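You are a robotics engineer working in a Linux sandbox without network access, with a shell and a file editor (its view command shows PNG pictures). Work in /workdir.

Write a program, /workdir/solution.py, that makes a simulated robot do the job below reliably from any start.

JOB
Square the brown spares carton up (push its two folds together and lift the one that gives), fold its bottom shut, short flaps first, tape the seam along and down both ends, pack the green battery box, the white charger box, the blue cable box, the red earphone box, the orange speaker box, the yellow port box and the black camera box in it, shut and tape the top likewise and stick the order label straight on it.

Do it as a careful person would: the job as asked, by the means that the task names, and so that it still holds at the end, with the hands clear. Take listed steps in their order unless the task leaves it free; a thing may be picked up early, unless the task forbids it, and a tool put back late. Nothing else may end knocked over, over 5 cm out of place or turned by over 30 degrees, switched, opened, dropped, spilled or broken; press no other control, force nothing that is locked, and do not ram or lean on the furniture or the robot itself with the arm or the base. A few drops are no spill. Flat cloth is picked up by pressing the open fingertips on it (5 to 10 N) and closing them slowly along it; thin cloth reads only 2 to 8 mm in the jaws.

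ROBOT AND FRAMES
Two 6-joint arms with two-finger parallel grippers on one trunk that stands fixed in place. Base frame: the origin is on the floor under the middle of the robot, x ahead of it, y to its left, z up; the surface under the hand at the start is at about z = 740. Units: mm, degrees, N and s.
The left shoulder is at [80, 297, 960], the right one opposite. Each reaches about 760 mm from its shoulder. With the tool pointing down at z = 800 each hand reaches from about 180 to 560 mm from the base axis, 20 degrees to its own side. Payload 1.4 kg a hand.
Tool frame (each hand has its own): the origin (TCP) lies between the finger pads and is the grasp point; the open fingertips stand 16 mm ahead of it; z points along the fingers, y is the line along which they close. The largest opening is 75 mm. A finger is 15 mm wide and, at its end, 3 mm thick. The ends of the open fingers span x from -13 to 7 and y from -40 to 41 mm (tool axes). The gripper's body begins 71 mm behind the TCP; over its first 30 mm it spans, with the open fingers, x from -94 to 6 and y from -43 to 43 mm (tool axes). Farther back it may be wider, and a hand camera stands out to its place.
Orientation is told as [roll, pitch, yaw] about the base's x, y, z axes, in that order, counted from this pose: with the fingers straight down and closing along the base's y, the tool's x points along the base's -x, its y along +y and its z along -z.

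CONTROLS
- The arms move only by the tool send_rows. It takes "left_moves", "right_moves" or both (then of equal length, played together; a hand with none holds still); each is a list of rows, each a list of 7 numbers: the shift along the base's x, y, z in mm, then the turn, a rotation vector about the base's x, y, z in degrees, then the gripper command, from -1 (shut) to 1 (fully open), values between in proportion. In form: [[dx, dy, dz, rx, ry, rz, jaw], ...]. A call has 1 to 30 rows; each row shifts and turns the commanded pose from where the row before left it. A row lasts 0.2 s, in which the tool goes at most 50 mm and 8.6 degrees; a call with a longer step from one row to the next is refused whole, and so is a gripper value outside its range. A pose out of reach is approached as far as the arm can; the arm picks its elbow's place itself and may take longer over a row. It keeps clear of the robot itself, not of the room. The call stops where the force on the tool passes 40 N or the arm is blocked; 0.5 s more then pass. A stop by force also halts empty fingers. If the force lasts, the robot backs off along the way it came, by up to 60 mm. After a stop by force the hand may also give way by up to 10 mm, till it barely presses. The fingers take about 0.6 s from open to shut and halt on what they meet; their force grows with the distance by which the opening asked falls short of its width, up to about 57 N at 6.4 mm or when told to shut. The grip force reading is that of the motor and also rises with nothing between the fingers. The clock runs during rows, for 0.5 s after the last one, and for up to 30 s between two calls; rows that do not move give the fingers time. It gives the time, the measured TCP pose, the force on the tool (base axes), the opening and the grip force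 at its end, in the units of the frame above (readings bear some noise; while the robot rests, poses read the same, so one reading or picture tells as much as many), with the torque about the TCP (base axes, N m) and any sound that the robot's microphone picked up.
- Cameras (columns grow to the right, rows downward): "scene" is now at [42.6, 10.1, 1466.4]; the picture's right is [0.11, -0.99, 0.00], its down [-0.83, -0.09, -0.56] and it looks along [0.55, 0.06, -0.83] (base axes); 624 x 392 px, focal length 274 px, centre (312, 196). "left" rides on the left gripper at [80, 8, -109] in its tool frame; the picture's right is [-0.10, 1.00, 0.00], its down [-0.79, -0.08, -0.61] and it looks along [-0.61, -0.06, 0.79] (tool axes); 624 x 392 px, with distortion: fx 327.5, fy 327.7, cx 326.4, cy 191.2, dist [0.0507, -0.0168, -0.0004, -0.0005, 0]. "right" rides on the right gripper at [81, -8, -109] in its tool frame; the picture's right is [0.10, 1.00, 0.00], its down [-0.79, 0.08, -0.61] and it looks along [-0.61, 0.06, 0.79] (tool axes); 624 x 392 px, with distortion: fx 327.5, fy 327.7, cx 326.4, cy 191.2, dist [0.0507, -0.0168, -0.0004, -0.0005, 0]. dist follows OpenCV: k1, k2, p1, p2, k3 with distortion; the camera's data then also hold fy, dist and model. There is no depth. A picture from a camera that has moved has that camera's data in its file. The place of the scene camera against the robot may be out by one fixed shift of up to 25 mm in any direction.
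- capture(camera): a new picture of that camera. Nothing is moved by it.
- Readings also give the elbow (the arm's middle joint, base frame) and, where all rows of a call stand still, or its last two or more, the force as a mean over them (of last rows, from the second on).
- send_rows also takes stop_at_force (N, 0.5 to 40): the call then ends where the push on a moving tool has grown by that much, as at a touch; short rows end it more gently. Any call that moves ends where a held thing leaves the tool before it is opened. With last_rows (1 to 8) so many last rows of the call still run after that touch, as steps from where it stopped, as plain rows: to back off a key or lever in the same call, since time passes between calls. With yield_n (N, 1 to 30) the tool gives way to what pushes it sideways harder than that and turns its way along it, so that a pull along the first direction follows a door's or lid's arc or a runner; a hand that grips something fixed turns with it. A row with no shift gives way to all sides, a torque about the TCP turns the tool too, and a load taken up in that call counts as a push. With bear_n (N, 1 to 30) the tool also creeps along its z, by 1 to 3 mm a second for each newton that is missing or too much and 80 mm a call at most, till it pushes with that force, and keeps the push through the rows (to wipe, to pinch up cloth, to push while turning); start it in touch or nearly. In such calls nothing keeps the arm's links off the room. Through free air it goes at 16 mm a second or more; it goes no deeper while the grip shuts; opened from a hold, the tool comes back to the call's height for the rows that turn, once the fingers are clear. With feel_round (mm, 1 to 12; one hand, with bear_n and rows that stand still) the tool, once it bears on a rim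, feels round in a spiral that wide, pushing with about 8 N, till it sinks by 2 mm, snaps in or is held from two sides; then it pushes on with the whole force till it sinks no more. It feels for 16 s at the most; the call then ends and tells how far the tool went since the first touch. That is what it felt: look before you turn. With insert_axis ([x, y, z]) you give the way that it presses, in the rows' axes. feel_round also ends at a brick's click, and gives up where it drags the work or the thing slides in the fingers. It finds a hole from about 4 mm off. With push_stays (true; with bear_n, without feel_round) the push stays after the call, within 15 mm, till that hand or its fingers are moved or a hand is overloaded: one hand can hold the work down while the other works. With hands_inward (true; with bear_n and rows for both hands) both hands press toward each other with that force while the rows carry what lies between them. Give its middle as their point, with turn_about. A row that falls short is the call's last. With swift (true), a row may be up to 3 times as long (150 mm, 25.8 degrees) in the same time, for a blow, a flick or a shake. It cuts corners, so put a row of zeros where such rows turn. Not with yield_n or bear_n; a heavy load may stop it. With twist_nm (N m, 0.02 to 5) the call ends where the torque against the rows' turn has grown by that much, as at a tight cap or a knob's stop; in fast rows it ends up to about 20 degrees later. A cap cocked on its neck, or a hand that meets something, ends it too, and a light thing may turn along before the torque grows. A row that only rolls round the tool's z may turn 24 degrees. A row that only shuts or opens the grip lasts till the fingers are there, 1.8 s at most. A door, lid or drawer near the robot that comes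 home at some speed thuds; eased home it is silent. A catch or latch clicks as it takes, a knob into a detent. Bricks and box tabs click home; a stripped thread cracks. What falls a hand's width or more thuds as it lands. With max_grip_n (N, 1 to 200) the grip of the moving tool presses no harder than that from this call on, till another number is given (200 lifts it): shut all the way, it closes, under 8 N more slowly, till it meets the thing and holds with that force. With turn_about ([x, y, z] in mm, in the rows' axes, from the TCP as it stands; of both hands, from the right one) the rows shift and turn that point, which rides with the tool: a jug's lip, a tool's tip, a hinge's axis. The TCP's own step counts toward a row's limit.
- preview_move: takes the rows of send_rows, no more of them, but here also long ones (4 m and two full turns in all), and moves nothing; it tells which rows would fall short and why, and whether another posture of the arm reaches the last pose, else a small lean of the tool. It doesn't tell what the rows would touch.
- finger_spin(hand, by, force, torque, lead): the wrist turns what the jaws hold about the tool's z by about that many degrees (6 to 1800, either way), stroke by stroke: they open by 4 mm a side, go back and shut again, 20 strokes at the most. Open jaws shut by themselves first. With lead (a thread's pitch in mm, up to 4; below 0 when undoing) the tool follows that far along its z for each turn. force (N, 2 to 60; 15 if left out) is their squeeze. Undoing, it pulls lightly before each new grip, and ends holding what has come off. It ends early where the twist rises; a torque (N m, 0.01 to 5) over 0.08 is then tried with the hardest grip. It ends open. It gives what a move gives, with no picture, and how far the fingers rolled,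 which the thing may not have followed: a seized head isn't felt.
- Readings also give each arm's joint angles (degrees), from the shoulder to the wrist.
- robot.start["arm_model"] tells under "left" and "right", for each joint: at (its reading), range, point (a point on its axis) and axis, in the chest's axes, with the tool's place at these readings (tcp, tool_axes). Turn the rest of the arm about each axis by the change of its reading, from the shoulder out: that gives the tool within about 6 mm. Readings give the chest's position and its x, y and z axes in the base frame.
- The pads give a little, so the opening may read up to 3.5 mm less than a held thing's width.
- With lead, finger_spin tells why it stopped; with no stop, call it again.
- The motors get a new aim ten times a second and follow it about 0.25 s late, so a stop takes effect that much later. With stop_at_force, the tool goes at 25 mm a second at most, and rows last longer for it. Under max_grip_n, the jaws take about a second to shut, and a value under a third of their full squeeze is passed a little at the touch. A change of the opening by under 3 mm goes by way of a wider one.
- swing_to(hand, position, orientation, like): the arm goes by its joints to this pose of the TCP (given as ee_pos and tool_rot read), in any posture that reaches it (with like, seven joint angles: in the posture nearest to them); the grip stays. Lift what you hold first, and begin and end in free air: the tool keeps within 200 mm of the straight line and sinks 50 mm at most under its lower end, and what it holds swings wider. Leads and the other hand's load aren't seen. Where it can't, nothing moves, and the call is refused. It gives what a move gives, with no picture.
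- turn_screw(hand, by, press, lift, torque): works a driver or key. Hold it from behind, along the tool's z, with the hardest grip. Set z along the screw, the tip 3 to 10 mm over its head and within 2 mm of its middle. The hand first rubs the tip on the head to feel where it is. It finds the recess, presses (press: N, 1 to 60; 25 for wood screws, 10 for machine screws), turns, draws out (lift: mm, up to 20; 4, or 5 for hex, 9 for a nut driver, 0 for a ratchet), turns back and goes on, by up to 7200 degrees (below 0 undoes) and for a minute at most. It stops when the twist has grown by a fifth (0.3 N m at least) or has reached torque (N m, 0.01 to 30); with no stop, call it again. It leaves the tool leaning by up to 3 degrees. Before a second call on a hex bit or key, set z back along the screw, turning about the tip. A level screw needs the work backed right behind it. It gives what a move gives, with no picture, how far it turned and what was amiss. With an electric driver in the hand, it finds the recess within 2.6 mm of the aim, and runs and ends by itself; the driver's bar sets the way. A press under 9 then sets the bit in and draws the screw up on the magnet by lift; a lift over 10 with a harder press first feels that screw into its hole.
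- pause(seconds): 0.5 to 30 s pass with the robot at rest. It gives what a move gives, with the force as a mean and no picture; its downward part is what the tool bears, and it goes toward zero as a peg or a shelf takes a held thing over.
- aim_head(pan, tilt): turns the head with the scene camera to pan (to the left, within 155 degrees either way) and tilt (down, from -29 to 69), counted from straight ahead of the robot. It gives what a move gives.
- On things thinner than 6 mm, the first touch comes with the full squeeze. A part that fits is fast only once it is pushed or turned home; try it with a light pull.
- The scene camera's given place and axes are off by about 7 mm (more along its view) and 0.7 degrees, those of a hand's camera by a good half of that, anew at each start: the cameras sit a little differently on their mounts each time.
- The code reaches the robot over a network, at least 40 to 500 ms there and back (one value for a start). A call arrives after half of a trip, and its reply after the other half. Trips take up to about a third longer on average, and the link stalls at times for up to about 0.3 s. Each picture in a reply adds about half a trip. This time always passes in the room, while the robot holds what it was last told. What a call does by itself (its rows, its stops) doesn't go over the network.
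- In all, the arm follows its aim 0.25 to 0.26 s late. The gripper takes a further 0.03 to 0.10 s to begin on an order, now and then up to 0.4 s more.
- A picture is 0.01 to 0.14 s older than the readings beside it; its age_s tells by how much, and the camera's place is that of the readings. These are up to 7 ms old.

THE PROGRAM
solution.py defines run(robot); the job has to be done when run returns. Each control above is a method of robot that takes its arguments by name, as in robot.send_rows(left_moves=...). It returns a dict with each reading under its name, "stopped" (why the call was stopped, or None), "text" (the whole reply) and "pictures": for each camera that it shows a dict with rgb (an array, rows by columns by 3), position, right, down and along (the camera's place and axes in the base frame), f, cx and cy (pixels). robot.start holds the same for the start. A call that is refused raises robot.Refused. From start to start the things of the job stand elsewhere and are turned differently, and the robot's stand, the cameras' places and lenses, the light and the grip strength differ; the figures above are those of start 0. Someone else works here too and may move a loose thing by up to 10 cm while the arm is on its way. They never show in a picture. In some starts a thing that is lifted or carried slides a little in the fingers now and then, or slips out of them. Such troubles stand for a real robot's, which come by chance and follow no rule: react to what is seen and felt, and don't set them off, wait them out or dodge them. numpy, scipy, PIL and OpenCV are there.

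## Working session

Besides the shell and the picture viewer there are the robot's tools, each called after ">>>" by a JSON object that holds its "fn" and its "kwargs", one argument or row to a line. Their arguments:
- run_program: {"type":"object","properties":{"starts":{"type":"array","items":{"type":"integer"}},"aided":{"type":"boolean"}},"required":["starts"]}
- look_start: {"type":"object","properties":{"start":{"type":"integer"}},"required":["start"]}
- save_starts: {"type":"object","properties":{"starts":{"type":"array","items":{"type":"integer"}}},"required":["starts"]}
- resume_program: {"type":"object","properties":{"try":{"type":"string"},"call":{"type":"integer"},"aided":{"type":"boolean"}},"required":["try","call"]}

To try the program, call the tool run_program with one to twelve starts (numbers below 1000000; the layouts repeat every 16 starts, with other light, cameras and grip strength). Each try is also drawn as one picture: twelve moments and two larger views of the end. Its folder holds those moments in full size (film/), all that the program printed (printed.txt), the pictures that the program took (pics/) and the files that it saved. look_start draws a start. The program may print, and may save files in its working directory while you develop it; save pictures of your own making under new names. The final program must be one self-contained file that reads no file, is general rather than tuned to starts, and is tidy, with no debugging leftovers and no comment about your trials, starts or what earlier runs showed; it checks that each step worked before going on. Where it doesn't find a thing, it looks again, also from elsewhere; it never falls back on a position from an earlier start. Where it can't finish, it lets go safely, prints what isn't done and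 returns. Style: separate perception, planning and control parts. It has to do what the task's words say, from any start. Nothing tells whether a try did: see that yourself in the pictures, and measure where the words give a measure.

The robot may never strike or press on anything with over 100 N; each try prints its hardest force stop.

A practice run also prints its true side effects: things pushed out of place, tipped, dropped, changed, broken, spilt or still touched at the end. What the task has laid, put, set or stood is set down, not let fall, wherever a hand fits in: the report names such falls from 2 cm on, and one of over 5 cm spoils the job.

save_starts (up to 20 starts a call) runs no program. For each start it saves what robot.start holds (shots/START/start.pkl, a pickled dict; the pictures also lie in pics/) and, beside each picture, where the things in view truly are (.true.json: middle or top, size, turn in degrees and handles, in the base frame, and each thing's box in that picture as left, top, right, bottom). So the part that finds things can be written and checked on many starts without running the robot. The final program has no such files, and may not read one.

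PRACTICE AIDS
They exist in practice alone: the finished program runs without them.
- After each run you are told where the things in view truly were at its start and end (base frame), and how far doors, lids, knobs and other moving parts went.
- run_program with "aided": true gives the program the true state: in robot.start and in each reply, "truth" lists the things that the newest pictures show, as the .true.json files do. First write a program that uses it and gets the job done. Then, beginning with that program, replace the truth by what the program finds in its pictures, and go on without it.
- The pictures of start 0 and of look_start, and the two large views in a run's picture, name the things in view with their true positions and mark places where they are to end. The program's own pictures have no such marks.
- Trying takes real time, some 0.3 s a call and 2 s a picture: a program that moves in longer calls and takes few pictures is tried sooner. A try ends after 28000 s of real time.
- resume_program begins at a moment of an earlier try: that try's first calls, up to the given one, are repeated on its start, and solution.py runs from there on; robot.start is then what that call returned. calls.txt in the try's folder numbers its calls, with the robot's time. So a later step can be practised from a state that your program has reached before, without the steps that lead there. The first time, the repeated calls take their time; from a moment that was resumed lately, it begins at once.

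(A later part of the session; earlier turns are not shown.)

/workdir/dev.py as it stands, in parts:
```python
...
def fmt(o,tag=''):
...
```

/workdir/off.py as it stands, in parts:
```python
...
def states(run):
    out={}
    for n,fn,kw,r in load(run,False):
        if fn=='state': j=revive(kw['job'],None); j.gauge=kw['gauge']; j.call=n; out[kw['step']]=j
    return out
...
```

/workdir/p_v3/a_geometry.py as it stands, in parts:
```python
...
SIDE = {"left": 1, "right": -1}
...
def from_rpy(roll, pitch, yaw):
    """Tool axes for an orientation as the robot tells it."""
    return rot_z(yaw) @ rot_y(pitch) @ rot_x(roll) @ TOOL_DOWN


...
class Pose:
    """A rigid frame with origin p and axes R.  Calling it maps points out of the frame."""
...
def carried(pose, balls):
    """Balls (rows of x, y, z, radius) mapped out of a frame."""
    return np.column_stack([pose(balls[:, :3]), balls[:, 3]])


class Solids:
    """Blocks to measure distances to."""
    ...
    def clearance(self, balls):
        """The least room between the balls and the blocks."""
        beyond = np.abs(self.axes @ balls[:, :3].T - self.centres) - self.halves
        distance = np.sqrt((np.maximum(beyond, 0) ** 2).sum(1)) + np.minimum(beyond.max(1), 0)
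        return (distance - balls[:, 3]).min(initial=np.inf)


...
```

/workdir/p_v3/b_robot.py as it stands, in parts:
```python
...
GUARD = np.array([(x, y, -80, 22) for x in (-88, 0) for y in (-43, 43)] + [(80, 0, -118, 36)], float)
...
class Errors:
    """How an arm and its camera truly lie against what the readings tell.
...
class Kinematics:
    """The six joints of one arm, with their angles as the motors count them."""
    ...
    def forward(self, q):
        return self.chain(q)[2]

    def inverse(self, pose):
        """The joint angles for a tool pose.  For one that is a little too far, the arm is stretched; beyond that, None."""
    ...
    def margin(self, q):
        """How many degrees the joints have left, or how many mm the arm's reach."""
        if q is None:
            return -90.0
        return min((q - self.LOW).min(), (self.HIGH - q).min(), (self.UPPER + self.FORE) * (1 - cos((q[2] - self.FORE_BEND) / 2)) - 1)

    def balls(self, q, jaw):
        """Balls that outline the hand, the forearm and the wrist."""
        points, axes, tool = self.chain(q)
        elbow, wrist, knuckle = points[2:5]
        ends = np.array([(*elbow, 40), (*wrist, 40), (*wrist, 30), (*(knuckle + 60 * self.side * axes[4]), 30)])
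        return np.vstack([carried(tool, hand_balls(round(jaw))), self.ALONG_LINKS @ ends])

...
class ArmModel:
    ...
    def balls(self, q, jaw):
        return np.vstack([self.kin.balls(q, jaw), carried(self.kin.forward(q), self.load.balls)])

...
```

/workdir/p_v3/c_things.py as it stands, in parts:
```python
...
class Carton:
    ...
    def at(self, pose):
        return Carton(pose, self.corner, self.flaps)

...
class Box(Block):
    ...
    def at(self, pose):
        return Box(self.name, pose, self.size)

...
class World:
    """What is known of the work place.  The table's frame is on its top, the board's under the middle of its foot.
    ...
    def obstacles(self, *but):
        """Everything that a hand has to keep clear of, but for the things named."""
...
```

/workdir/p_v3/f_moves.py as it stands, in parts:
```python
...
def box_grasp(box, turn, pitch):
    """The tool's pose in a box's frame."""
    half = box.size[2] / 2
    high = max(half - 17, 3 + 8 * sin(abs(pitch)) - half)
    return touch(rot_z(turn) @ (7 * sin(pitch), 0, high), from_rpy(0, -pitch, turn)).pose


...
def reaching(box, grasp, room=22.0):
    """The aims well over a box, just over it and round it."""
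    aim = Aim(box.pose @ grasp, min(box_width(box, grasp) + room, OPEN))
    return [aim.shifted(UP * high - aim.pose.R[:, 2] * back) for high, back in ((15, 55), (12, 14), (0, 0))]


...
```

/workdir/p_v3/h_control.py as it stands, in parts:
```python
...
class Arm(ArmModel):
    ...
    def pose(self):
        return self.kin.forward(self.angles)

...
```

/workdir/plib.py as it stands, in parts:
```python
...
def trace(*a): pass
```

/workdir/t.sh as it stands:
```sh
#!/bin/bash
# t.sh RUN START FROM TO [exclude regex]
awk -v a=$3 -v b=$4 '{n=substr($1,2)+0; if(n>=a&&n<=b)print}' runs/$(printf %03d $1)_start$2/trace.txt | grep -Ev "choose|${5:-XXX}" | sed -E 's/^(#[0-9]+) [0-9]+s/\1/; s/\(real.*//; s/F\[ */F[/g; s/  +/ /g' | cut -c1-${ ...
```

View /workdir/runs/072_start75/film.png

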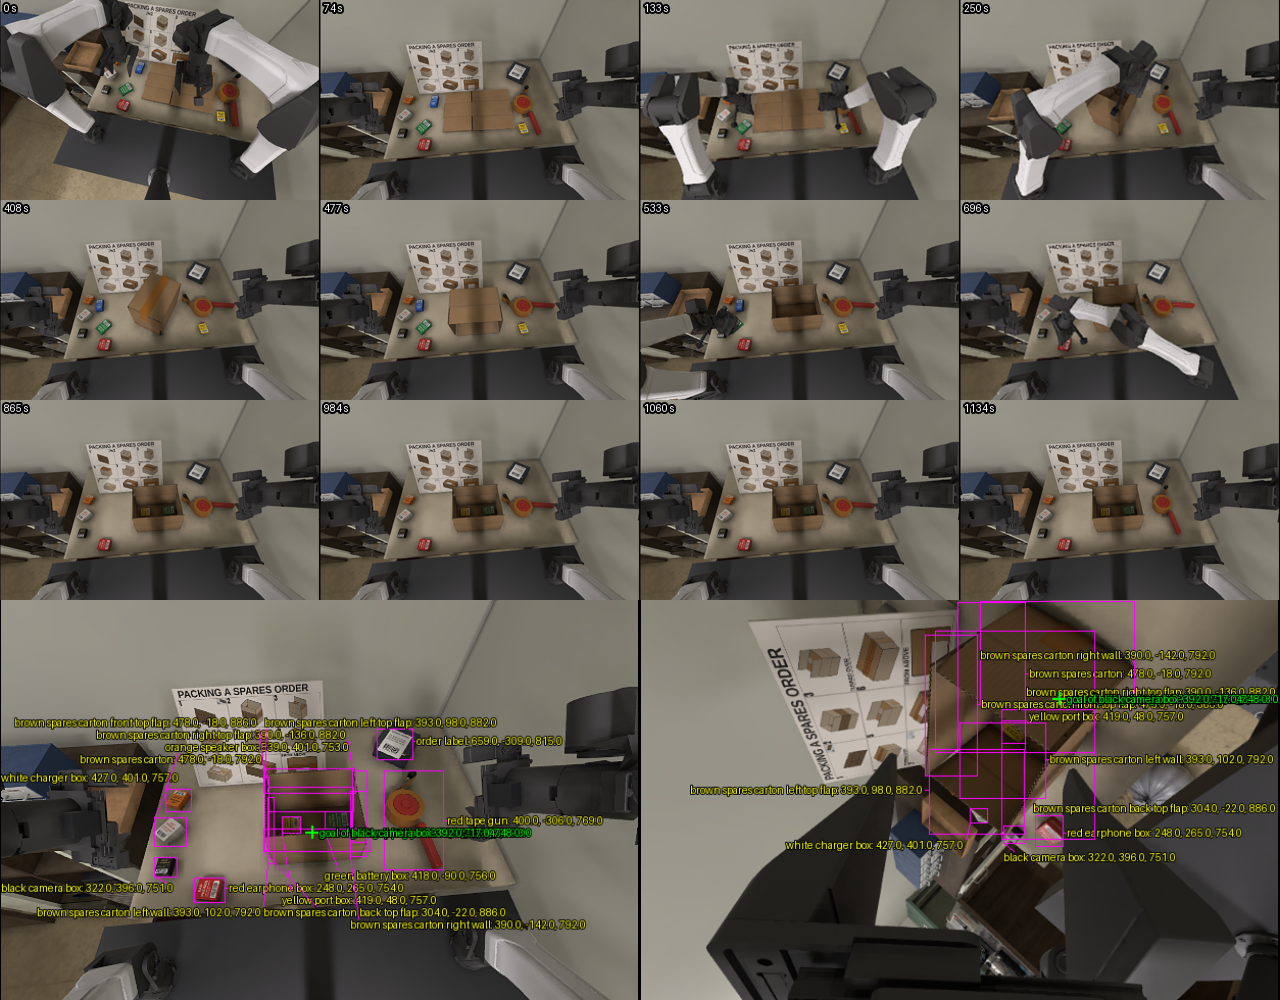

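```bash
cd /workdir && cat p/b_robot.py && sed -n 1,199p p/c_things.py
```

```text
# ======================================================================================================
# Models of the robot
# ======================================================================================================

TIP = vec(-3, 0, 16)
EYE = vec(80, 0, -109)
FINGER_BALLS = 56
OPEN = 75.0
# The corners of the gripper and its camera have to keep further from the robot's body than from other things.
GUARD = np.array([(x, y, -80, 22) for x in (-88, 0) for y in (-43, 43)] + [(80, 0, -118, 36)], float)
LASH = vec(0.14, 0.02, 0.02, 0.05, 0.2, 0.1)


def finger_corners(jaw, side):
    inner = side * jaw / 2
    outer, root = inner + side * 3, inner + side * 25
    return np.array([(5, inner, 16), (5, outer, 16), (-11, inner, 16), (-11, outer, 16), (7, root, -50),
                     (-30, root, -50), (7, root, -70), (-50, root, -70), (-90, inner, -70), (7, inner, -70)], float)


@lru_cache(maxsize=None)
def hand_balls(jaw):
    """Balls that outline a hand with its camera, in its tool frame.  The first FINGER_BALLS outline the fingers."""
    fingers = []
    body = [((-44, 0, -110, 29), (-44, 0, -166, 31), 3), ((20, 0, -95, 8), (80, 0, -118, 20), 4),
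            ((-84, -18, -100, 13), (-84, 18, -100, 13), 3)]
    for side in (-1, 1):
        c = np.c_[finger_corners(jaw, side), np.zeros(10)]
        fingers += [(c[1], c[4], 8), (c[3], c[5], 8), (c[2], c[8], 12)]
        body += [((-91, side * 34, -80, 10), (1, side * 34, -80, 10), 7), (c[6], c[7], 5)]
    return np.vstack([np.linspace(*row) for row in fingers + body])


def slack(q, lead):
    """How far the links lag behind their motors, by play and by weight; lead tells which way each joint last moved."""
    pitch = q[1] + q[2] + q[3] - 180
    return LASH * lead + vec(0, 0, 0, 0.5 * sin(pitch), 0.2 * cos(pitch) * sin(q[4] - 90), 0)


class Errors:
    """How an arm and its camera truly lie against what the readings tell.

    The values are the joints' offsets (6), a shift of the whole arm (3) and the camera's slip on its mount (6).
    """

    SPREAD = vec(0.7, 0.4, 0.4, 2.5, 2.5, 2.5, 6, 6, 1, 4, 4, 5, 0.3, 0.3, 0.3)

    def __init__(self, values=np.zeros(15)):
        self.offset, self.shift = values[:6], values[6:9]
        self.slip = Pose(values[9:12], from_rotvec(values[12:]))


class Kinematics:
    """The six joints of one arm, with their angles as the motors count them."""

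    LOW = vec(-148, -88, 2, -88, 2, -118)
    HIGH = vec(173, 118, 175, 88, 178, 118)
    UPPER, FORE, FORE_BEND, WRIST = 264.0, math.hypot(245, 60), atan2(60, 245), 74.0
    TCP = vec(44.0, 0.0, 166.3)
    ALONG_LINKS = np.vstack([np.linspace((1, 0, 0, 0), (0, 1, 0, 0), 7), np.linspace((0, 0, 1, 0), (0, 0, 0, 1), 3)])

    def __init__(self, hand, errors=Errors()):
        self.side, self.offset = SIDE[hand], errors.offset
        self.base = vec(60.0, 300.0 * self.side, 960.0) + errors.shift

    def chain(self, q):
        """A point on each joint's axis, these axes, and the tool pose."""
        q = q + self.offset
        turn = rot_z(-self.side * q[0])
        shoulder = self.base + turn[:, 0] * 20
        elbow = shoulder + turn @ rot_y(q[1])[:, 2] * self.UPPER
        wrist = elbow + turn @ rot_y(q[1] + q[2] - self.FORE_BEND)[:, 2] * self.FORE
        pitched = turn @ rot_y(q[1] + q[2] + q[3] - 180)
        knuckle = wrist - pitched[:, 2] * self.WRIST
        R = pitched @ rot_x(self.side * (q[4] - 90)) @ rot_z(self.side * q[5]) @ TOOL_DOWN
        points = [self.base, shoulder, elbow, wrist, knuckle, knuckle]
        axes = [-self.side * UP, *[turn[:, 1]] * 3, self.side * pitched[:, 0], -self.side * R[:, 2]]
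        return np.array(points), np.array(axes), Pose(knuckle + R @ self.TCP, R)

    def forward(self, q):
        return self.chain(q)[2]

    def inverse(self, pose):
        """The joint angles for a tool pose.  For one that is a little too far, the arm is stretched; beyond that, None."""
        knuckle = pose.p - pose.R @ self.TCP - self.base
        heading = atan2(knuckle[1], knuckle[0])
        M = rot_z(-heading) @ pose.R @ TOOL_DOWN
        pitch = atan2(M[0, 2], M[2, 2])
        swing = atan2(-M[1, 2], math.hypot(M[0, 2], M[2, 2]))
        out = math.hypot(knuckle[0], knuckle[1]) - 20 + self.WRIST * sin(pitch)
        up = knuckle[2] + self.WRIST * cos(pitch)
        bend = (out ** 2 + up ** 2 - self.UPPER ** 2 - self.FORE ** 2) / (2 * self.UPPER * self.FORE)
        if not -1 < bend < 1.09:
            return None
        bend = math.degrees(math.acos(min(bend, cos(6))))
        shoulder = atan2(out, up) - atan2(self.FORE * sin(bend), self.UPPER + self.FORE * cos(bend))
        elbow = bend + self.FORE_BEND
        return vec(-self.side * heading, shoulder, elbow, wrap(pitch + 180 - shoulder - elbow),
                   90 + self.side * swing, self.side * atan2(M[1, 0], M[1, 1])) - self.offset

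    def margin(self, q):
        """How many degrees the joints have left, or how many mm the arm's reach."""
        if q is None:
            return -90.0
        return min((q - self.LOW).min(), (self.HIGH - q).min(), (self.UPPER + self.FORE) * (1 - cos((q[2] - self.FORE_BEND) / 2)) - 1)

    def balls(self, q, jaw):
        """Balls that outline the hand, the forearm and the wrist."""
        points, axes, tool = self.chain(q)
        elbow, wrist, knuckle = points[2:5]
        ends = np.array([(*elbow, 40), (*wrist, 40), (*wrist, 30), (*(knuckle + 60 * self.side * axes[4]), 30)])
        return np.vstack([carried(tool, hand_balls(round(jaw))), self.ALONG_LINKS @ ends])

    def parts(self, q, jaw):
        """Convex bodies that take in all of the arm that may hide something from a camera."""
        points, axes, tool = self.chain(q)
        shoulder, elbow, wrist, knuckle = points[1:5]
        links = ((shoulder, elbow, 45), (elbow, wrist, 45), (wrist, knuckle + 60 * self.side * axes[4], 32))
        hand = (((-100, 12), (-46, 46), (-112, -70)), ((-76, -12), (-32, 32), (-198, -90)), ((0, 108), (-32, 32), (-145, -85)))
        return ([tool(finger_corners(jaw + 4, side) * (1.1, 1, 1) - (0, 2 * side, 0)) for side in (-1, 1)]
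                + [span(tool, *ranges).corners for ranges in hand] + [np.vstack([a + CUBE * r, b + CUBE * r]) for a, b, r in links])


class Load:
    """What a hand holds, in its tool frame."""

    def __init__(self, weight=0.0, centre=TIP, blocks=()):
        self.weight, self.centre, self.blocks = weight, centre, blocks
        self.balls = np.vstack([np.zeros((0, 4))] + [block.balls for block in blocks])


class Aim:
    """Where a hand is to be, how far open, and with what force it is to push at which point of its tool frame."""

    def __init__(self, pose, jaw=0.0, push=(0, 0, 0), at=TIP):
        self.pose, self.jaw, self.push, self.at = pose, jaw, np.array(push, float), at

    def toward(self, other, share):
        blend = [a + share * (b - a) for a, b in ((self.jaw, other.jaw), (self.push, other.push), (self.at, other.at))]
        return Aim(self.pose.toward(other.pose, share), *blend)

    def shifted(self, by):
        return Aim(self.pose.shifted(by), self.jaw, at=self.at)

    def opened(self, jaw):
        return Aim(self.pose, jaw, self.push, self.at)

    def pushing(self, push):
        return Aim(self.pose, self.jaw, push, self.at)


def touch(point, R, push=(0, 0, 0), jaw=0.0, finger=0):
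    """The aim with axes R that has the middle between the fingertips, or one of them (-1 or 1), at a point."""
    at = TIP + (0, finger * jaw / 2, 0)
    return Aim(Pose(point - R @ at, R), jaw, push, at)


class ArmModel:
    """An arm as it truly is, with its soft joints and what it holds."""

    STIFFNESS = vec(80, 80, 80, 10, 10, 10)
    FLEX = vec(0, 0, 0, 1, 1, 1)

    def __init__(self, hand):
        self.hand, self.errors, self.kin, self.load = hand, Errors(), Kinematics(hand), Load()

    def levers(self, q, at):
        """The torque (N m) on each joint for a newton along each axis at a point of the tool."""
        points, axes, tool = self.kin.chain(q)
        return np.cross(axes, tool(at) - points) / 1000

    def burden(self, q):
        return self.levers(q, self.load.centre) @ UP * self.load.weight

    def give(self, q, aim):
        """By how many degrees the joints give way to an aim's push and the load."""
        if not self.load.weight and not aim.push.any():
            return np.zeros(6)
        torque = self.levers(q, aim.at) @ aim.push + self.burden(q)
        return np.degrees(torque / self.STIFFNESS) + self.FLEX * torque

    def balls(self, q, jaw):
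        return np.vstack([self.kin.balls(q, jaw), carried(self.kin.forward(q), self.load.balls)])

    def outline(self, aim, load=Load()):
        """The balls of the arm and a load at an aim; for one out of reach, those of the hand alone."""
        q = self.kin.inverse(aim.pose)
        arm = carried(aim.pose, hand_balls(round(aim.jaw))) if q is None else self.kin.balls(q, aim.jaw)
        return np.vstack([arm, carried(aim.pose, load.balls)])


# ======================================================================================================
# Models of the things
# ======================================================================================================

class Carton:
    """A tube of four walls with four flaps at either end.

    Its frame sits in the middle of the tube, with x along the long walls and z along the tube.  The flap
    angles (0 straight on, 90 shut) are those of the +z end and then of the -z end, each in the order
    +x, -x (short flaps), +y, -y (long flaps).  The corner angle is 90 once the tube is square.
    """

    LONG, WIDE, HIGH, CARD, FLAP, SLOT = 240.0, 170.0, 101.0, 3.5, 85.0, 7.0
    LID, FLAT = (HIGH + CARD) / 2, 2.2

    def __init__(self, pose, corner=90.0, flaps=np.zeros(8)):
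        self.pose, self.corner, self.flaps = pose, corner, np.array(flaps, float)

    @classmethod
    def lying(cls, ground, corner, flaps=np.zeros(8)):
        """On one long wall, whose middle is at the frame ground, with the tube along that frame's x."""
        middle = (0, -cls.WIDE / 2 * cos(corner), cls.CARD + cls.WIDE / 2 * sin(corner))
        return cls(ground @ Pose(middle, axes_along((1, 0, 0), (0, 1, 0))), corner, flaps)

    @property
    def ground(self):
        """The frame under the long wall on which it lies."""
        middle = self.across((0, self.WIDE / 2 * cos(self.corner), 0))
        return level(*middle[:2], TABLE, self.across.yaw)

    @property
    def across(self):
        """The level frame in its middle, with y along the long walls and to the left."""
        return level(*self.pose.p, 20 + wrap(self.pose.yaw + 70, 180))

    @property
    def lid(self):
        """The level frame on its upper end as that would be when shut, with x along the seam and to the right."""
        return self.across.moved(0, 0, -90).shifted(UP * self.LID)

    @property
    def stands(self):
        """Whether it is on one of its ends."""
        return abs(self.pose.R[2, 2]) > 0.5

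    @property
    def askew(self):
        """Whether its long walls are far from facing the robot."""
        return abs(self.across.yaw) > 28

    @property
    def slant(self):
        """By how much the short walls of the standing carton are turned from square, seen from above."""
        return wrap(self.panels()[0].pose.yaw - self.pose.yaw, 180)

    @property
    def upper(self):
        """Which of the flaps are those of its upper end."""
        return slice(0, 4) if self.pose.R[2, 2] > 0 else slice(4, 8)

    def at(self, pose):
        return Carton(pose, self.corner, self.flaps)

    def folded(self, *upper):
        carton = self.at(self.pose)
        carton.flaps[self.upper] = upper
        return carton

    def on_table(self):
        return self.at(self.pose.shifted(UP * (TABLE - np.vstack(self.parts())[:, 2].min())))

    def panels(self):
        """The four walls and then the eight flaps."""
        across = vec(-cos(self.corner), sin(self.corner), 0) * self.WIDE / 2
        along = vec(self.LONG / 2, 0, 0)
        short, long = (self.WIDE, self.HIGH / 2 - self.CARD), (self.LONG, self.HIGH / 2)
        sides = [(along, 90 - self.corner, *short), (-along, 270 - self.corner, *short), (across, 90, *long), (-across, -90, *long)]
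        walls, flaps = [], [None] * 8
        for k, (middle, outward, width, hinge) in enumerate(sides):
            wall = self.pose @ Pose(middle, rot_z(outward))
            walls.append(Block(wall @ Pose((self.CARD / 2, 0, 0)), (self.CARD, width, 2 * hinge)))
            for index, end in ((k, 1), (k + 4, -1)):
                bend = rot_y(-end * self.flaps[index])
                centre = (self.CARD / 2, 0, end * hinge) + bend[:, 2] * end * self.FLAP / 2
                flaps[index] = Block(wall @ Pose(centre, bend), (self.CARD, width - self.SLOT, self.FLAP))
        return walls + flaps

    def parts(self):
        return [panel.corners for panel in self.panels()]

    def creases(self):
        """The ends of the creases and slots that show on the upper side of the flat carton."""
        panels = self.panels()
        short, long = panels[0], panels[2]
        lines = [wall.pose(wall.size / 2 * [(1, -0.95, end), (1, 0.95, end)]) for wall in (short, long) for end in (-1, 1)]
        return lines + [short.pose(short.size / 2 * [(1, 1, 0.1 * end), (1, 1, 2.7 * end)]) for end in (-1, 1)]


class Box(Block):
    """One of the boxes to be packed, with x along its long side."""

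    SIZES = {"green": (72, 54, 18), "white": (62, 46, 34), "blue": (76, 40, 24), "red": (58, 52, 28),
             "orange": (56, 44, 26), "yellow": (52, 42, 20), "black": (48, 38, 22)}

    def __init__(self, name, pose, size=None):
        super().__init__(pose, self.SIZES[name] if size is None else size)
        self.name = name

    def at(self, pose):
        return Box(self.name, pose, self.size)

    @property
    def top(self):
        return self.pose.p + UP * self.size[2] / 2


class Gun:
    """The tape gun.  Lying on its side, its x runs from the handle to the roller and its z is up."""

    LYING, HANDLE, WEIGHT = 29.0, 24.0, 4.1
    ROLLER, MASS_CENTRE = vec(140, -57, 0), vec(15, -10, -4)

    @staticmethod
    def blocks(pose):
        """The handle, the roll and the head."""
        return [span(pose, (-155, -27), (-30, -6), (-14, 14)), span(pose, (-21, 87), (-49, 59), (-29, 27)),
                span(pose, (70, 165), (-72, -20), (-29, 29))]

    @classmethod
    def parts(cls, pose):
        """The coloured parts: the handle and the roll."""
        roll = [(33 + 54 * cos(a), 5 + 54 * sin(a), z) for a in range(0, 360, 15) for z in (-24, 24)]
        return [cls.blocks(pose)[0].corners, pose(roll)]


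class Label:
    """The order label, with x along it, from the end that stands out of its feeder."""

    SIZE, FEEDER_HIGH = vec(114, 76, 0.4), 75.0

    @classmethod
    def parts(cls, pose):
        return [Block(pose, cls.SIZE).corners]

    @classmethod
    def feeder(cls, pose):
        return span(pose, (-35, 90), (-62, 62), (-cls.FEEDER_HIGH, -1))


class World:
    """What is known of the work place.  The table's frame is on its top, the board's under the middle of its foot.

    The boxes that are packed are placed in the frame of the carton's lid.  Those that are missed were not where they had been seen.
    """

    TABLE_SIZE = vec(650, 1000, 24)
    PLATE = span(Pose(), (-100, 166), (-400, 400), (775, 876))

    def __init__(self):
        self.table = self.board = self.gun = self.feeder = self.carton = None
        self.boxes, self.packed, self.missed = {}, {}, []

    @classmethod
    def top(cls, table):
        return Block(table.shifted(-UP * cls.TABLE_SIZE[2] / 2), cls.TABLE_SIZE)

    @classmethod
    def tiles(cls, table):
        """The room in which boxes may lie on the table, in small parts."""
        xs, ys = (np.linspace(-size / 2, size / 2, 7) for size in cls.TABLE_SIZE[:2])
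        return [span(table, x, y, (0, 35)).corners for x in zip(xs, xs[1:]) for y in zip(ys, ys[1:])]

    def on_table(self, points):
        """How far points keep from the table's edge."""
        return (self.TABLE_SIZE[:2] / 2 - np.abs(self.table.inv()(points)[..., :2])).min()

    @staticmethod
    def leaflet(board, high=300):
        return span(board @ Pose(R=rot_y(36)), (0, 4), (-210, 210), (0, high))

    def room(self):
        """All that stands fast, but for the table: the robot's plate, post and shoulders, the walls and the cupboard."""
        blocks = [self.PLATE, span(Pose(), (-100, -28), (-37, 37), (860, 1500))]
        blocks += [span(Pose(Kinematics(hand).base), (-50, 48), (-50, 50), (-85, 55)) for hand in HANDS]
        if self.table is not None:
            blocks += [span(self.table, (-900, 900), (-900, -497), (-700, 1500)), span(self.table, (-150, 900), (520, 1500), (-700, 70)),
                       span(self.table, (-150, 900), (720, 1500), (0, 220)), self.leaflet(self.board)]
        return blocks

    def obstacles(self, *but):
        """Everything that a hand has to keep clear of, but for the things named."""
        groups = {name: [box] for name, box in self.boxes.items()}
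        groups["table"] = [span(Pose(), (0, 1200), (-900, 900), (0, TABLE))] if self.table is None else [self.top(self.table)]
        groups["gun"] = [] if self.gun is None else Gun.blocks(self.gun)
        groups["feeder"] = [] if self.feeder is None else [Label.feeder(self.feeder)]
        groups["carton"] = [] if self.carton is None else self.carton.panels()
        return self.room() + [block for name, blocks in groups.items() if name not in but for block in blocks]
```

```bash
cd /workdir && cat > w36.py <<'EOF'
from off import *
j=states('072_75')[13]; P=j.planner; W=j.world
print('gauge',j.gauge, [fmt(a.errors.shift) for a in j.arms.values()], [np.round(a.errors.offset,1) for a in j.arms.values()], j.scene_slip.p)
b=W.boxes['red']; b=b.at(Pose((231,262,b.pose.p[2]),b.pose.R)); print(b.pose.yaw)
k=j.arms['left'].kin
for turn in (0,180,90,270):
  for pitch in (-15,0,15,28,38,47):
    g=box_grasp(b,turn,pitch); out=[]
    for a in reaching(b,g):
        q=k.inverse(a.pose)
        if q is None: out.append('None'); continue
        out.append('m%d q%s g%d b%d'%(k.margin(q),fmt(q),Solids([World.PLATE]).clearance(carried(a.pose,GUARD)),Solids(W.obstacles('red','table')).clearance(k.balls(q,a.jaw))))
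    print(turn,pitch,out[0],'|',out[2])
EOF
OMP_NUM_THREADS=1 timeout 300 python3 w36.py
```

```text
gauge [0. 0. 0.] ['[-5,-4,0]', '[4,4,0]'] [array([-0.1, -0. ,  0.3,  2.2,  0.6,  0.4]), array([-0.5, -0. ,  0.9,  3.3,  0.2, -3.3])] [0.3 0.6 5.1]
80.35970475148768
0 -15 m30 q[-18,0,144,40,76,61] g22 b9 | m23 q[-15,15,151,17,76,65] g3 b4
0 0 m27 q[-2,-10,148,39,89,78] g24 b5 | m19 q[-2,7,155,16,89,78] g0 b2
0 15 m20 q[17,-10,147,42,104,98] g16 b0 | m19 q[13,5,155,18,104,93] g-3 b-1
0 28 m2 q[33,-2,144,47,115,115] g2 b-6 | m10 q[25,10,152,23,116,107] g-6 b-3
0 38 m-10 q[42,8,139,53,121,129] g-11 b-9 | m-1 q[34,17,148,30,124,119] g-8 b-5
0 47 m-21 q[49,19,133,59,124,140] g-17 b-13 | m-12 q[40,26,142,38,129,130] g-10 b-6
180 -15 m31 q[40,1,143,40,102,-59] g-7 b-1 | m24 q[36,16,150,18,103,-63] g-16 b-7
180 0 m27 q[24,-9,147,39,89,-76] g19 b3 | m20 q[24,7,155,16,89,-76] g-13 b-3
180 15 m22 q[5,-11,148,42,74,-96] g23 b8 | m19 q[9,5,156,17,74,-91] g-9 b0
180 28 m4 q[-11,-3,145,46,63,-114] g18 b11 | m12 q[-3,9,153,22,62,-105] g-4 b3
180 38 m-9 q[-21,7,140,52,57,-127] g16 b12 | m0 q[-12,16,149,28,54,-117] g-1 b5
180 47 m-20 q[-28,18,135,58,54,-139] g18 b14 | m-10 q[-19,25,144,36,49,-129] g1 b8
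90 -15 m-59 q[13,-49,170,41,90,-177] g-8 b-19 | m-59 q[12,-9,180,-8,90,-178] g-67 b-55
90 0 m-60 q[11,-22,156,44,89,-179] g19 b1 | m-60 q[11,-2,165,15,89,-179] g-48 b-37
90 15 m-61 q[11,-2,141,53,89,-179] g37 b31 | m-61 q[11,10,150,32,89,-179] g-22 b-11
90 28 m-61 q[11,15,127,64,89,-179] g58 b57 | m-61 q[11,22,137,46,89,-179] g3 b13
90 38 m-61 q[11,27,116,73,89,-180] g78 b76 | m-61 q[11,31,128,57,89,-180] g23 b35
90 47 m-61 q[10,37,106,81,89,-180] g96 b81 | m-61 q[11,40,119,66,89,-180] g42 b49
270 -15 m37 q[11,17,124,51,89,0] g63 b62 | m43 q[11,27,132,34,89,1] g-4 b11
270 0 m34 q[11,-1,140,38,89,1] g43 b21 | m28 q[11,13,147,18,89,1] g-27 b-12
270 15 m19 q[11,-22,156,28,90,1] g15 b-22 | m13 q[11,0,161,1,90,1] g-53 b-37
270 28 m6 q[12,-44,168,25,90,2] g-18 b-38 | m0 q[12,-8,174,-17,90,1] g-81 b-65
270 38 m-1 q[13,-70,177,33,92,2] g-48 b-32 | m-9 q[12,-5,184,-40,91,2] g-66 b-52
270 47 m-20 q[16,-108,180,59,94,4] g-77 b-61 | None
```

```bash
cd /workdir && cat dev.py; grep -n "class Calibration" -A75 p/*.py | cut -d- -f3- | head -100
```

```text
# ---------------------------------------------------------------- dev only
import pickle, traceback, signal, time, os
np.set_printoptions(precision=1,suppress=True,linewidth=200)
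class Watchdog(BaseException): pass
class Enough(BaseException): pass
D={'t0':time.time(),'gauge':np.zeros(3),'T':{},'n':globals().get('N0',0),'job':None,'f':None,'out':None,'time':0}
def _dog():
    def bite(*a): raise Watchdog('cpu')
    try: signal.signal(signal.SIGPROF,bite); signal.setitimer(signal.ITIMER_PROF,90,5)
    except ValueError: pass
    if time.time()-D['t0']>LIMIT: raise Watchdog('real time')
def freeze(o):
    if isinstance(o,dict): return {k:freeze(v) for k,v in o.items() if k not in('robot','planner')}
    if isinstance(o,(list,tuple)): return type(o)(freeze(v) for v in o)
    if type(o).__name__ in globals() and hasattr(o,'__dict__'): return {'__c':type(o).__name__,'__d':freeze(o.__dict__)}
    return o
def thaw(o):
    if isinstance(o,dict):
        if '__c' in o: x=object.__new__(globals()[o['__c']]); x.__dict__.update(thaw(o['__d'])); return x
        return {k:thaw(v) for k,v in o.items()}
    if isinstance(o,(list,tuple)): return type(o)(thaw(v) for v in o)
    return o
def revive(state,robot):
    job=thaw(state); job.rig.robot=robot; job.arms=job.rig.arms; job.planner=Planner(job.world,job.arms)
    for a in job.arms.values(): a.__dict__.setdefault("lag",np.zeros(6))
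    return job
def _put(name,kw,r):
    if D['f']: pickle.dump((D['n'],name,kw,r),D['f']); D['f'].flush()
KNOWN=('time_s','left_','right_','chest','head pan','left joints','right joints','stops so far')
class Logged:
    def __init__(s,robot): s._r=robot; s.start=robot.start; s.Refused=robot.Refused; s._log('start',{},robot.start)
    def _log(s,name,kw,r):
        d=dict(r); d['pictures']={c:dict(p,rgb=cv2.imencode('.png',p['rgb'])[1]) for c,p in r.get('pictures',{}).items()}; _put(name,kw,d)
        D['time']=r.get('time_s',D['time'])
        if name not in('capture','start'):
            D['T']={}; extra=[l for l in r['text'].split('\n') if not l.startswith(KNOWN)]
            if extra: say('!!',' | '.join(extra)[:260],loud=any('heard: rip' not in e and 'heard: snap' not in e for e in extra))
        else:
            for t in r.get('truth') or []: D['T'][t['name'].replace('brown spares ','')]=t
    def __getattr__(s,name):
        fn=getattr(s._r,name)
        def call(**kw):
            D['n']+=1; _dog(); r=fn(**kw); s._log(name,kw,r); return r
        return call
def say(*a,loud=False):
    line='#%d %ds '%(D['n'],D['time'])+' '.join(a)
    if D['out']: D['out'].write(line+'\n'); D['out'].flush()
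    if loud or not D['out']: print(line)
def true_carton(T):
    P=[];N=[]
    for n,t in T.items():
        w=n.split()
        if w[0]!='carton' or n in('carton inside','carton leaflet'): continue
        if len(w)==1: N.append(('front',0)); P.append(t['centre'])
        elif w[2]=='wall': N.append((w[1],0)); P.append(t['centre'])
        else: N.append((w[1],(1 if w[2]=='top' else -1)*(50.5 if w[1] in('front','back') else 47))); P.append(t['pivot'])
    if len(P)<3: return None
    a=np.mean([180-T[n]['now'] if 'back' in n else T[n]['now'] for n in ('carton back wall','carton left wall','carton right wall') if n in T] or [90])
    e=vec(-cos(a),sin(a),0); m=vec(sin(a),cos(a),0)
    W={'front':-85*e-[0,1.75,0],'back':85*e+[0,1.75,0],'left':[120,0,0]+1.75*m,'right':[-120,0,0]-1.75*m}
    M=np.array([W[w]+[0,0,z] for w,z in N]); P=np.array(P,float)
    R=Rotation.align_vectors(P-P.mean(0),M-M.mean(0))[0].as_matrix()
    c=Carton(Pose(P.mean(0)-R@M.mean(0),R),a)
    c.named=' '.join(''.join(w[0] for w in n.split()[1:3])+'%.0f'%t['now'] for n,t in sorted(T.items(),key=lambda e:e[0].split()[::-1]) if n.endswith('flap') and abs(t['now'])>2.5)
    return c
def _err(P,name,per,dy):
    t=[t for n,t in D['T'].items() if n.startswith(name[0]) and n.endswith(name[1])]
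    return '(e%d,%d,%d/%d)'%(*np.round(P.p-D['gauge']-t[0]['centre']),round(wrap(P.yaw-t[0]['yaw']-dy,per)))+('TILT%d'%t[0]['tilt'] if t[0].get('tilt',0)>4 else '') if t else '(?)'
def fmt(o,tag=''):
    if isinstance(o,str):
        if o in HANDS and tag not in('choose','route','slide') and D['job']: a=D['job'].arms[o]; return '%s(miss%s F%s w%.1f)'%(o[0].upper(),fmt(a.miss),a.push(),a.width)
        return o
    if isinstance(o,Box): return o.name[:3]+'%d,%d'%tuple(o.pose.p[:2])+_err(o.pose,(o.name,' box'),180,90)
    if isinstance(o,Carton):
        t=true_carton(D['T']); s='%s h%d Z%s a%d f%s'%(fmt(o.pose.p),o.lid.yaw,fmt(o.pose.R[:,2]),o.corner,fmt(o.flaps[o.upper]))
        return s+(' TRUE e%s r%s a%d %s'%(fmt(o.pose.p-D['gauge']-t.pose.p),fmt(to_rotvec(o.pose.R@t.pose.R.T)),t.corner,t.named) if t else '')
    if isinstance(o,Pose): return '%s/%d'%(fmt(o.p),o.yaw)+(_err(o,('red','gun'),360,0) if tag=='gun' else _err(o,('order','label'),180,90) if tag=='label' else '')
    if isinstance(o,Calibration):
        g,tb,_,E=o.unpack(o.x); t=true_carton(D['T'])
        if t: D['gauge']=(Carton.lying(g,2.2).pose.p-t.pose.p)*[1,1,0]
        return 'gauge%s table%s '%(fmt(D['gauge']),fmt(tb.p))+' '.join('%s%s'%(E[h].offset,fmt(E[h].shift)) for h in HANDS)
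    if isinstance(o,np.ndarray): return '['+','.join('%d'%round(v) for v in o.ravel())+']'
    if isinstance(o,(list,tuple)): return '('+' '.join(fmt(v,tag) for v in o)+')'
    if isinstance(o,(float,np.floating)): return '%.2f'%o if abs(o)<2 else '%.0f'%o
    return str(o)
def trace(tag,*a):
    if tag=='step':
        job,i,name=a; D['job']=job
        if i<FIRST or i in SKIP: return True
        _put('state',{'step':i,'job':freeze(job),'gauge':D['gauge']},{})
        if i>LAST: raise Enough()
        say('== %d'%i,name,'(real %d cpu %d)'%(time.time()-D['t0'],time.process_time())); return False
    if tag=='stroke':
        lid=a[0]; A=D['job'].arms
        say(tag,a[1],*['%s%s F%s'%(h[0],fmt(lid.inv()(A[h].pose(A[h].aim.at))),lid.R.T@A[h].push()) for h in HANDS[::-1]]); tag=a[1]
    elif tag=='failed' and not isinstance(a[0],Failed): say('failed CRASH',traceback.format_exc(limit=-2)[-500:],loud=True)
    else: say(tag,*[fmt(o,tag) for o in a])
    if tag in SNAP and D['job']:
        for c in SNAP[tag]: D['job'].look(c)
        t=true_carton(D['T'])
        if t: say('   snap %s h%d Z%s a%d %s'%(fmt(t.pose.p+D['gauge']),t.lid.yaw,fmt(t.pose.R[:,2]*57),t.corner,t.named))
_look=Worker.look
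def look(self,name):
    c=_look(self,name); _put('camera',{'name':name,'pose':freeze(c.pose),'tint':c.tint,'free':cv2.imencode('.png',np.uint8(c.free))[1]},{}); return c
Worker.look=look
def run(robot):
    D['f']=open('log.pkl','wb'); D['out']=open('trace.txt','w'); D['t0']=time.time(); _dog(); robot=Logged(robot)
    if 'STATE' in globals(): S=pickle.loads(STATE); job=revive(S['job'],robot); D['gauge']=S['gauge']
    else: job=Job(robot)
    try: job.run()
    except Enough:
        try:
            if 'after' in globals(): after(job)
        except Exception as e: say(repr(e),loud=True)
    except BaseException: say(traceback.format_exc()[-900:],loud=True)
    say('end real %d cpu %d'%(time.time()-D['t0'],time.process_time()),loud=True)
p/e_find.py:179:class Calibration:
    """Works out the errors of both arms and all cameras from pictures of the flat carton and the table.

    shots holds for each hand its pictures, each with place(errors), which tells where it was taken from.
    """

    SPREAD = np.r_[30, 30, 3, 30, 30, 1, 10, 10, 12, 0.5, 0.5, 0.5, Errors.SPREAD, Errors.SPREAD]
    SLOTS = {"left": slice(12, 27), "right": slice(27, 42)}
    TIP_WEIGHT = 60

    def __init__(self, scene, shots, ground, table):
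        self.cameras = [scene] + [shot for hand in HANDS for shot in shots[hand]]
        self.first = ground, table, scene.pose
        self.shots = shots
        self.tips = {hand: fingertip_pixels(shots[hand], shots[hand][0].fingertips(Errors())) for hand in HANDS}
        self.x = np.zeros(len(self.SPREAD))
        self.quality = self.solve()

    def unpack(self, x):
        """The flat carton's frame, the table's, the scene camera's, and the errors of each arm."""
        ground, table, scene = self.first
        return (ground.moved(*x[:3]), table.moved(*x[3:6]), scene @ Pose(x[6:9], from_rotvec(x[9:12])),
                {hand: Errors(x[slot]) for hand, slot in self.SLOTS.items()})

    def layout(self, x):
        ground, table, scene, errors = self.unpack(x)
        carton = Carton.lying(ground, Carton.FLAT)
        places = [scene] + [shot.place(errors[hand]) for hand in HANDS for shot in self.shots[hand]]
        return {"carton": carton.parts(), "creases": carton.creases(), "table": [World.top(table).corners]}, places, errors

    def solve(self):
        maps = [like_card(camera) for camera in self.cameras]
        for reach in (50, 35, 22, 14, 8, 5, 4):
            models, places, _ = self.layout(self.x)
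            outlines = []
            for index, camera in enumerate(self.cameras):
                camera.pose = places[index]
                outlines.append((index, "carton", Outline(camera, maps[index], models["carton"], reach if index else 4)))
                if index == 0:
                    outlines.append((index, "table", Outline(camera, like_table(camera), models["table"], min(reach, 6))))
                elif reach < 10:
                    outlines.append((index, "creases", Creases(camera, maps[index], models["creases"], reach)))
            self.x = refine(partial(self.misses, outlines), self.x, self.SPREAD, max(reach / 5, 1.5))
        return (np.abs(self.misses(outlines, self.x)) < 2).mean()

    def misses(self, outlines, x):
        models, places, errors = self.layout(x)
        corners = {name: np.vstack(parts) for name, parts in models.items()}
        tips = [(self.shots[hand][0].fingertips(errors[hand]) - self.tips[hand]).ravel() / 2 for hand in HANDS]
        return np.concatenate([outline.misses(corners[name], places[index]) for index, name, outline in outlines] + tips * self.TIP_WEIGHT)


class HandShot(Camera):
    """A picture from a hand's camera, with the posture in which it was taken."""

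    def __init__(self, picture, hand, mount, lead, jaw):
        super().__init__(picture)
        self.hand, self.mount, self.jaw = hand, mount, jaw
        tool = self.pose @ mount.inv()
        motors = Kinematics(hand).inverse(tool)
        if motors is None:
            raise Failed(f"the {hand} arm is stretched too far to tell its posture")
        self.joints = motors - slack(motors, lead)
        self.free = 1 - self.silhouette([tool(finger_corners(jaw, side)) for side in (-1, 1)], 18)
        self.free[315:] = 0

    def place(self, errors):
        return Kinematics(self.hand, errors).forward(self.joints) @ self.mount @ errors.slip

    def fingertips(self, errors):
        return self.project(np.array([(5, side * (self.jaw / 2 + 2.4), 16) for side in (-1, 1)]), self.mount @ errors.slip)
```

```bash
cd /workdir && cat > w36.py <<'EOF'
from plib import *
import re,glob
rows={}
for f in sorted(glob.glob('runs/0[4-7]*_start*/trace.txt')):
    if f.startswith('runs/072'): continue
    for l in open(f):
        if ' calibration ' in l:
            m=re.findall(r'\[([^\]]*)\]',l); v=[np.array([float(x) for x in re.split('[ ,]+',s.strip())]) for s in m]
            if np.any(v[0]): rows[f.split('start')[1].split('/')[0]]=v
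            break
print(len(rows))
G=np.array([v[0][:2] for v in rows.values()]); print('gauge mean',G.mean(0),'sd',G.std(0),'max',np.abs(G).max(0))
for P in ((307,252,975),(400,150,800),(450,0,800),(350,300,850),(450,200,800),(450,100,760),(550,200,800)):
    R=[]
    for v in rows.values():
        e=[]
        for h,o,s in (('left',v[2],v[3]),('right',v[4],v[5])):
            k0=Kinematics(h); p=Pose((P[0],P[1]*SIDE[h],P[2]),from_rpy(0,0,0)); q=k0.inverse(p)
            k=Kinematics(h,Errors(np.r_[o,s,np.zeros(6)])); e.append((k.forward(q).p-p.p)[:2]-v[0][:2])
        R.append(np.r_[e[0],e[1],(e[0]+e[1])/2])
    R=np.array(R); print(P,'mean',R.mean(0).round(1),'sd',R.std(0).round(1),'max',np.abs(R[:,4:]).max(0).round(1))
EOF
OMP_NUM_THREADS=1 timeout 300 python3 w36.py; grep -n "def refine" -A22 p/*.py | cut -d- -f3-
```

```text
46
gauge mean [-3.8  0.3] sd [5.1 4. ] max [16.  9.]
(307, 252, 975) mean [-0.1  0.8  1.4  0.4  0.7  0.6] sd [1.4 1.2 1.1 1.6 0.8 1. ] max [2.3 4.4]
(400, 150, 800) mean [ 0.7  1.8  2.2 -1.4  1.5  0.2] sd [1.5 2.9 1.1 3.9 0.9 2.5] max [3.  6.2]
(450, 0, 800) mean [ 2.5  2.3  5.1 -2.1  3.8  0.1] sd [2.2 4.6 2.2 5.8 1.3 3.8] max [6.8 8.6]
(350, 300, 850) mean [-1.1  0.3  0.3  0.8 -0.4  0.6] sd [2.1 1.1 1.8 0.9 1.  0.7] max [2.1 2.8]
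(450, 200, 800) mean [ 0.   1.5  1.7 -1.1  0.9  0.2] sd [1.6 2.1 1.2 2.7 0.9 1.8] max [2.5 4.8]
(450, 100, 760) mean [ 1.2  2.1  3.1 -1.9  2.1  0.1] sd [1.4 3.6 1.1 4.6 0.9 3. ] max [3.7 6.9]
p/d_see.py:248:def refine(misses, x, spread, scale):
    """Robust least squares for values x that are expected within about their spread of zero."""
    for _ in range(2):
        now = misses(x)
        slopes = np.array([(misses(x + nudge * 1e-3) - now) * 1e3 for nudge in np.diag(spread)])
        weights = 0.25 / (scale ** 2 + now ** 2)
        x = x - spread * np.linalg.solve((slopes * weights) @ slopes.T + np.eye(len(x)), slopes @ (weights * now) + x / spread)
    return x


def fit(cameras, likeness, model, spread, reaches=(8, 4, 3, 2)):
    """Fit the values x of model(x), a list of convex parts, to pictures.

    Returns x and the share of the visible outline that lies on a border of the wanted colour.
    """
    spread = np.array(spread, float)
    x = np.zeros(len(spread))
    maps = [likeness(camera) for camera in cameras]
    for reach in reaches:
        outlines = [Outline(camera, seen, model(x), reach) for camera, seen in zip(cameras, maps)]

        def misses(values):
            corners = np.vstack(model(values))Traceback (most recent call last):
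  File "/workdir/w36.py", line 19, in <module>
    k=Kinematics(h,Errors(np.r_[o,s,np.zeros(6)])); e.append((k.forward(q).p-p.p)[:2]-v[0][:2])
                                                              ~~~~~~~~~^^^
  File "/workdir/p/b_robot.py", line 81, in forward
    return self.chain(q)[2]
           ~~~~~~~~~~^^^
  File "/workdir/p/b_robot.py", line 68, in chain
    q = q + self.offset
        ~~^~~~~~~~~~~~~
TypeError: unsupported operand type(s) for +: 'NoneType' and 'float'
```

```bash
cd /workdir && cat > w36.py <<'EOF'
from plib import *
import re,glob
rows={}
for f in sorted(glob.glob('runs/0[4-7]*_start*/trace.txt')):
    if f.startswith('runs/072'): continue
    for l in open(f):
        if ' calibration ' in l:
            m=re.findall(r'\[([^\]]*)\]',l); v=[np.array([float(x) for x in re.split('[ ,]+',s.strip())]) for s in m]
            if np.any(v[0]): rows[f.split('start')[1].split('/')[0]]=v
            break
print(rows['68'][0])
out=[]
for P in itertools.product((280,320,360,400),(230,270,300),(850,920,980)):
    R=[]
    for v in rows.values():
        e=[]
        for h,o,s in (('left',v[2],v[3]),('right',v[4],v[5])):
            k0=Kinematics(h); p=Pose((P[0],P[1]*SIDE[h],P[2]),from_rpy(0,0,0)); q=k0.inverse(p)
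            k=Kinematics(h,Errors(np.r_[o,s,np.zeros(6)])); e.append((k.forward(q).p-p.p)[:2]-v[0][:2])
        R.append(np.r_[e[0],e[1]])
    R=np.array(R); out.append((np.sqrt((R**2).mean()).round(2),P,R.mean(0).round(1),R.std(0).round(1),q.round()))
for o in sorted(out,key=lambda o:o[0])[:5]: print(o)
EOF
OMP_NUM_THREADS=1 timeout 300 python3 w36.py; ./t.sh 72 76 470 572 'stroke|edge|long' | head -60
```

```text
[-3.  3.  0.]
(np.float64(1.45), (360, 270, 980), array([-0.4,  0.7,  1.3,  0.3]), array([1.5, 1. , 1.2, 1.2]), array([ 5., 16., 86., 78., 90.,  5.]))
(np.float64(1.46), (320, 270, 980), array([-0.3,  0.6,  1.2,  0.6]), array([1.5, 1.1, 1.2, 1.2]), array([ 6.,  7., 97., 76., 90.,  6.]))
(np.float64(1.46), (400, 300, 980), array([-0.7,  0.5,  1.1,  0.4]), array([1.7, 1.1, 1.3, 0.9]), array([ 0., 25., 74., 81., 90., -0.]))
(np.float64(1.48), (360, 300, 980), array([-0.7,  0.4,  1. ,  0.7]), array([1.7, 1.1, 1.3, 0.9]), array([ 0., 16., 87., 78., 90., -0.]))
(np.float64(1.49), (400, 270, 980), array([-0.4,  0.8,  1.4,  0.1]), array([1.5, 1. , 1.1, 1.2]), array([ 4., 26., 73., 81., 90.,  4.]))
#471 !! heard: rip, rip, rip
#473 !! heard: rip
#474 !! heard: rip
#475 !! heard: snap
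#479 !! heard: thud | stopped in row 30 (right hand): the held thing left the tool; the commanded pose is now the measured one
#479 failed stopped in row 30 (right hand): the held thing left the tool; the commanded pose is now the measured one
#490 carton 3 0.89 0.58 [419,-18,792] h-28 Z[0,0,1] a88 f[90,90,90,90]
#491 gun 1 0.66 0.90 0.63 [434,-387,769]/77(?)
#494 carton 3 0.90 0.59 [419,-17,792] h-28 Z[0,0,1] a88 f[90,90,90,90]
#496 taped (1.00 1.00 1.00)
#496 == 20 stick the label on 
#498 label 0.87 0.98 [640,-423,815]/-44(?)
#498 label [25,-42,0] (38) (35 -25) -0.64
#498 failed the label cannot be brought to the carton
#506 carton 3 0.90 0.78 [419,-19,792] h-28 Z[0,0,1] a88 f[90,90,90,90]
#507 gun 1 0.66 0.92 0.66 [434,-387,769]/77(?)
#509 label 0.90 0.96 [640,-423,815]/-44(?)
#509 label [25,-42,0] (38) (35 -25) -0.64
#509 failed the label cannot be brought to the carton
#517 carton 3 0.89 0.77 [419,-18,792] h-27 Z[0,0,1] a88 f[90,90,90,90]
#518 gun 1 0.66 0.92 0.66 [434,-388,769]/77(?)
#520 label 0.90 0.95 [641,-423,815]/-44(?)
#520 label [25,-42,0] (38) (35 -25) -0.64
#520 failed the label cannot be brought to the carton
#528 carton 3 0.90 0.63 [420,-18,792] h-28 Z[0,0,1] a88 f[90,90,90,90]
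#529 gun 1 0.66 0.90 0.66 [434,-387,769]/77(?)
#531 label 0.91 0.94 [641,-423,815]/-44(?)
#531 label [25,-42,0] (38) (35 -25) -0.64
#531 failed the label cannot be brought to the carton
#536 == 21 put the tape gun back 
#539 gun 2 0.76 0.71 0.88 [436,-388,769]/78(?)
#540 over R(miss[3,-1,2] F[-0.1 0.3 -1.2] w47.9)
#542 took R(miss[2,1,2] F[-0.2 -0. -1.1] w21.9) (22)
#545 !! stopped in row 3 (right hand): the held thing left the tool; the commanded pose is now the measured one
#545 failed stopped in row 3 (right hand): the held thing left the tool; the commanded pose is now the measured one
#555 carton 3 0.89 0.83 [419,-19,792] h-27 Z[0,0,1] a88 f[90,90,90,90]
#556 gun 1 0.76 0.82 0.87 [402,-420,769]/13(?)
#559 gun 2 0.78 0.74 0.90 [403,-421,769]/13(?)
#560 over R(miss[-2,-1,-1] F[0.1 0.4 0.1] w47.8)
#562 took R(miss[0,-2,0] F[0.5 0.3 -0.8] w21.8) (22)
#566 lowered R(miss[-3,-1,-1] F[-0.1 0.5 0.5] w21.8)
#567 put (0 0 0) R(miss[-3,0,-1] F[0.1 0.1 0.8] w21.8)
#572 gun 1 0.85 0.95 0.89 [398,-393,769]/6(?)
#572 end real 1031 cpu 21
```

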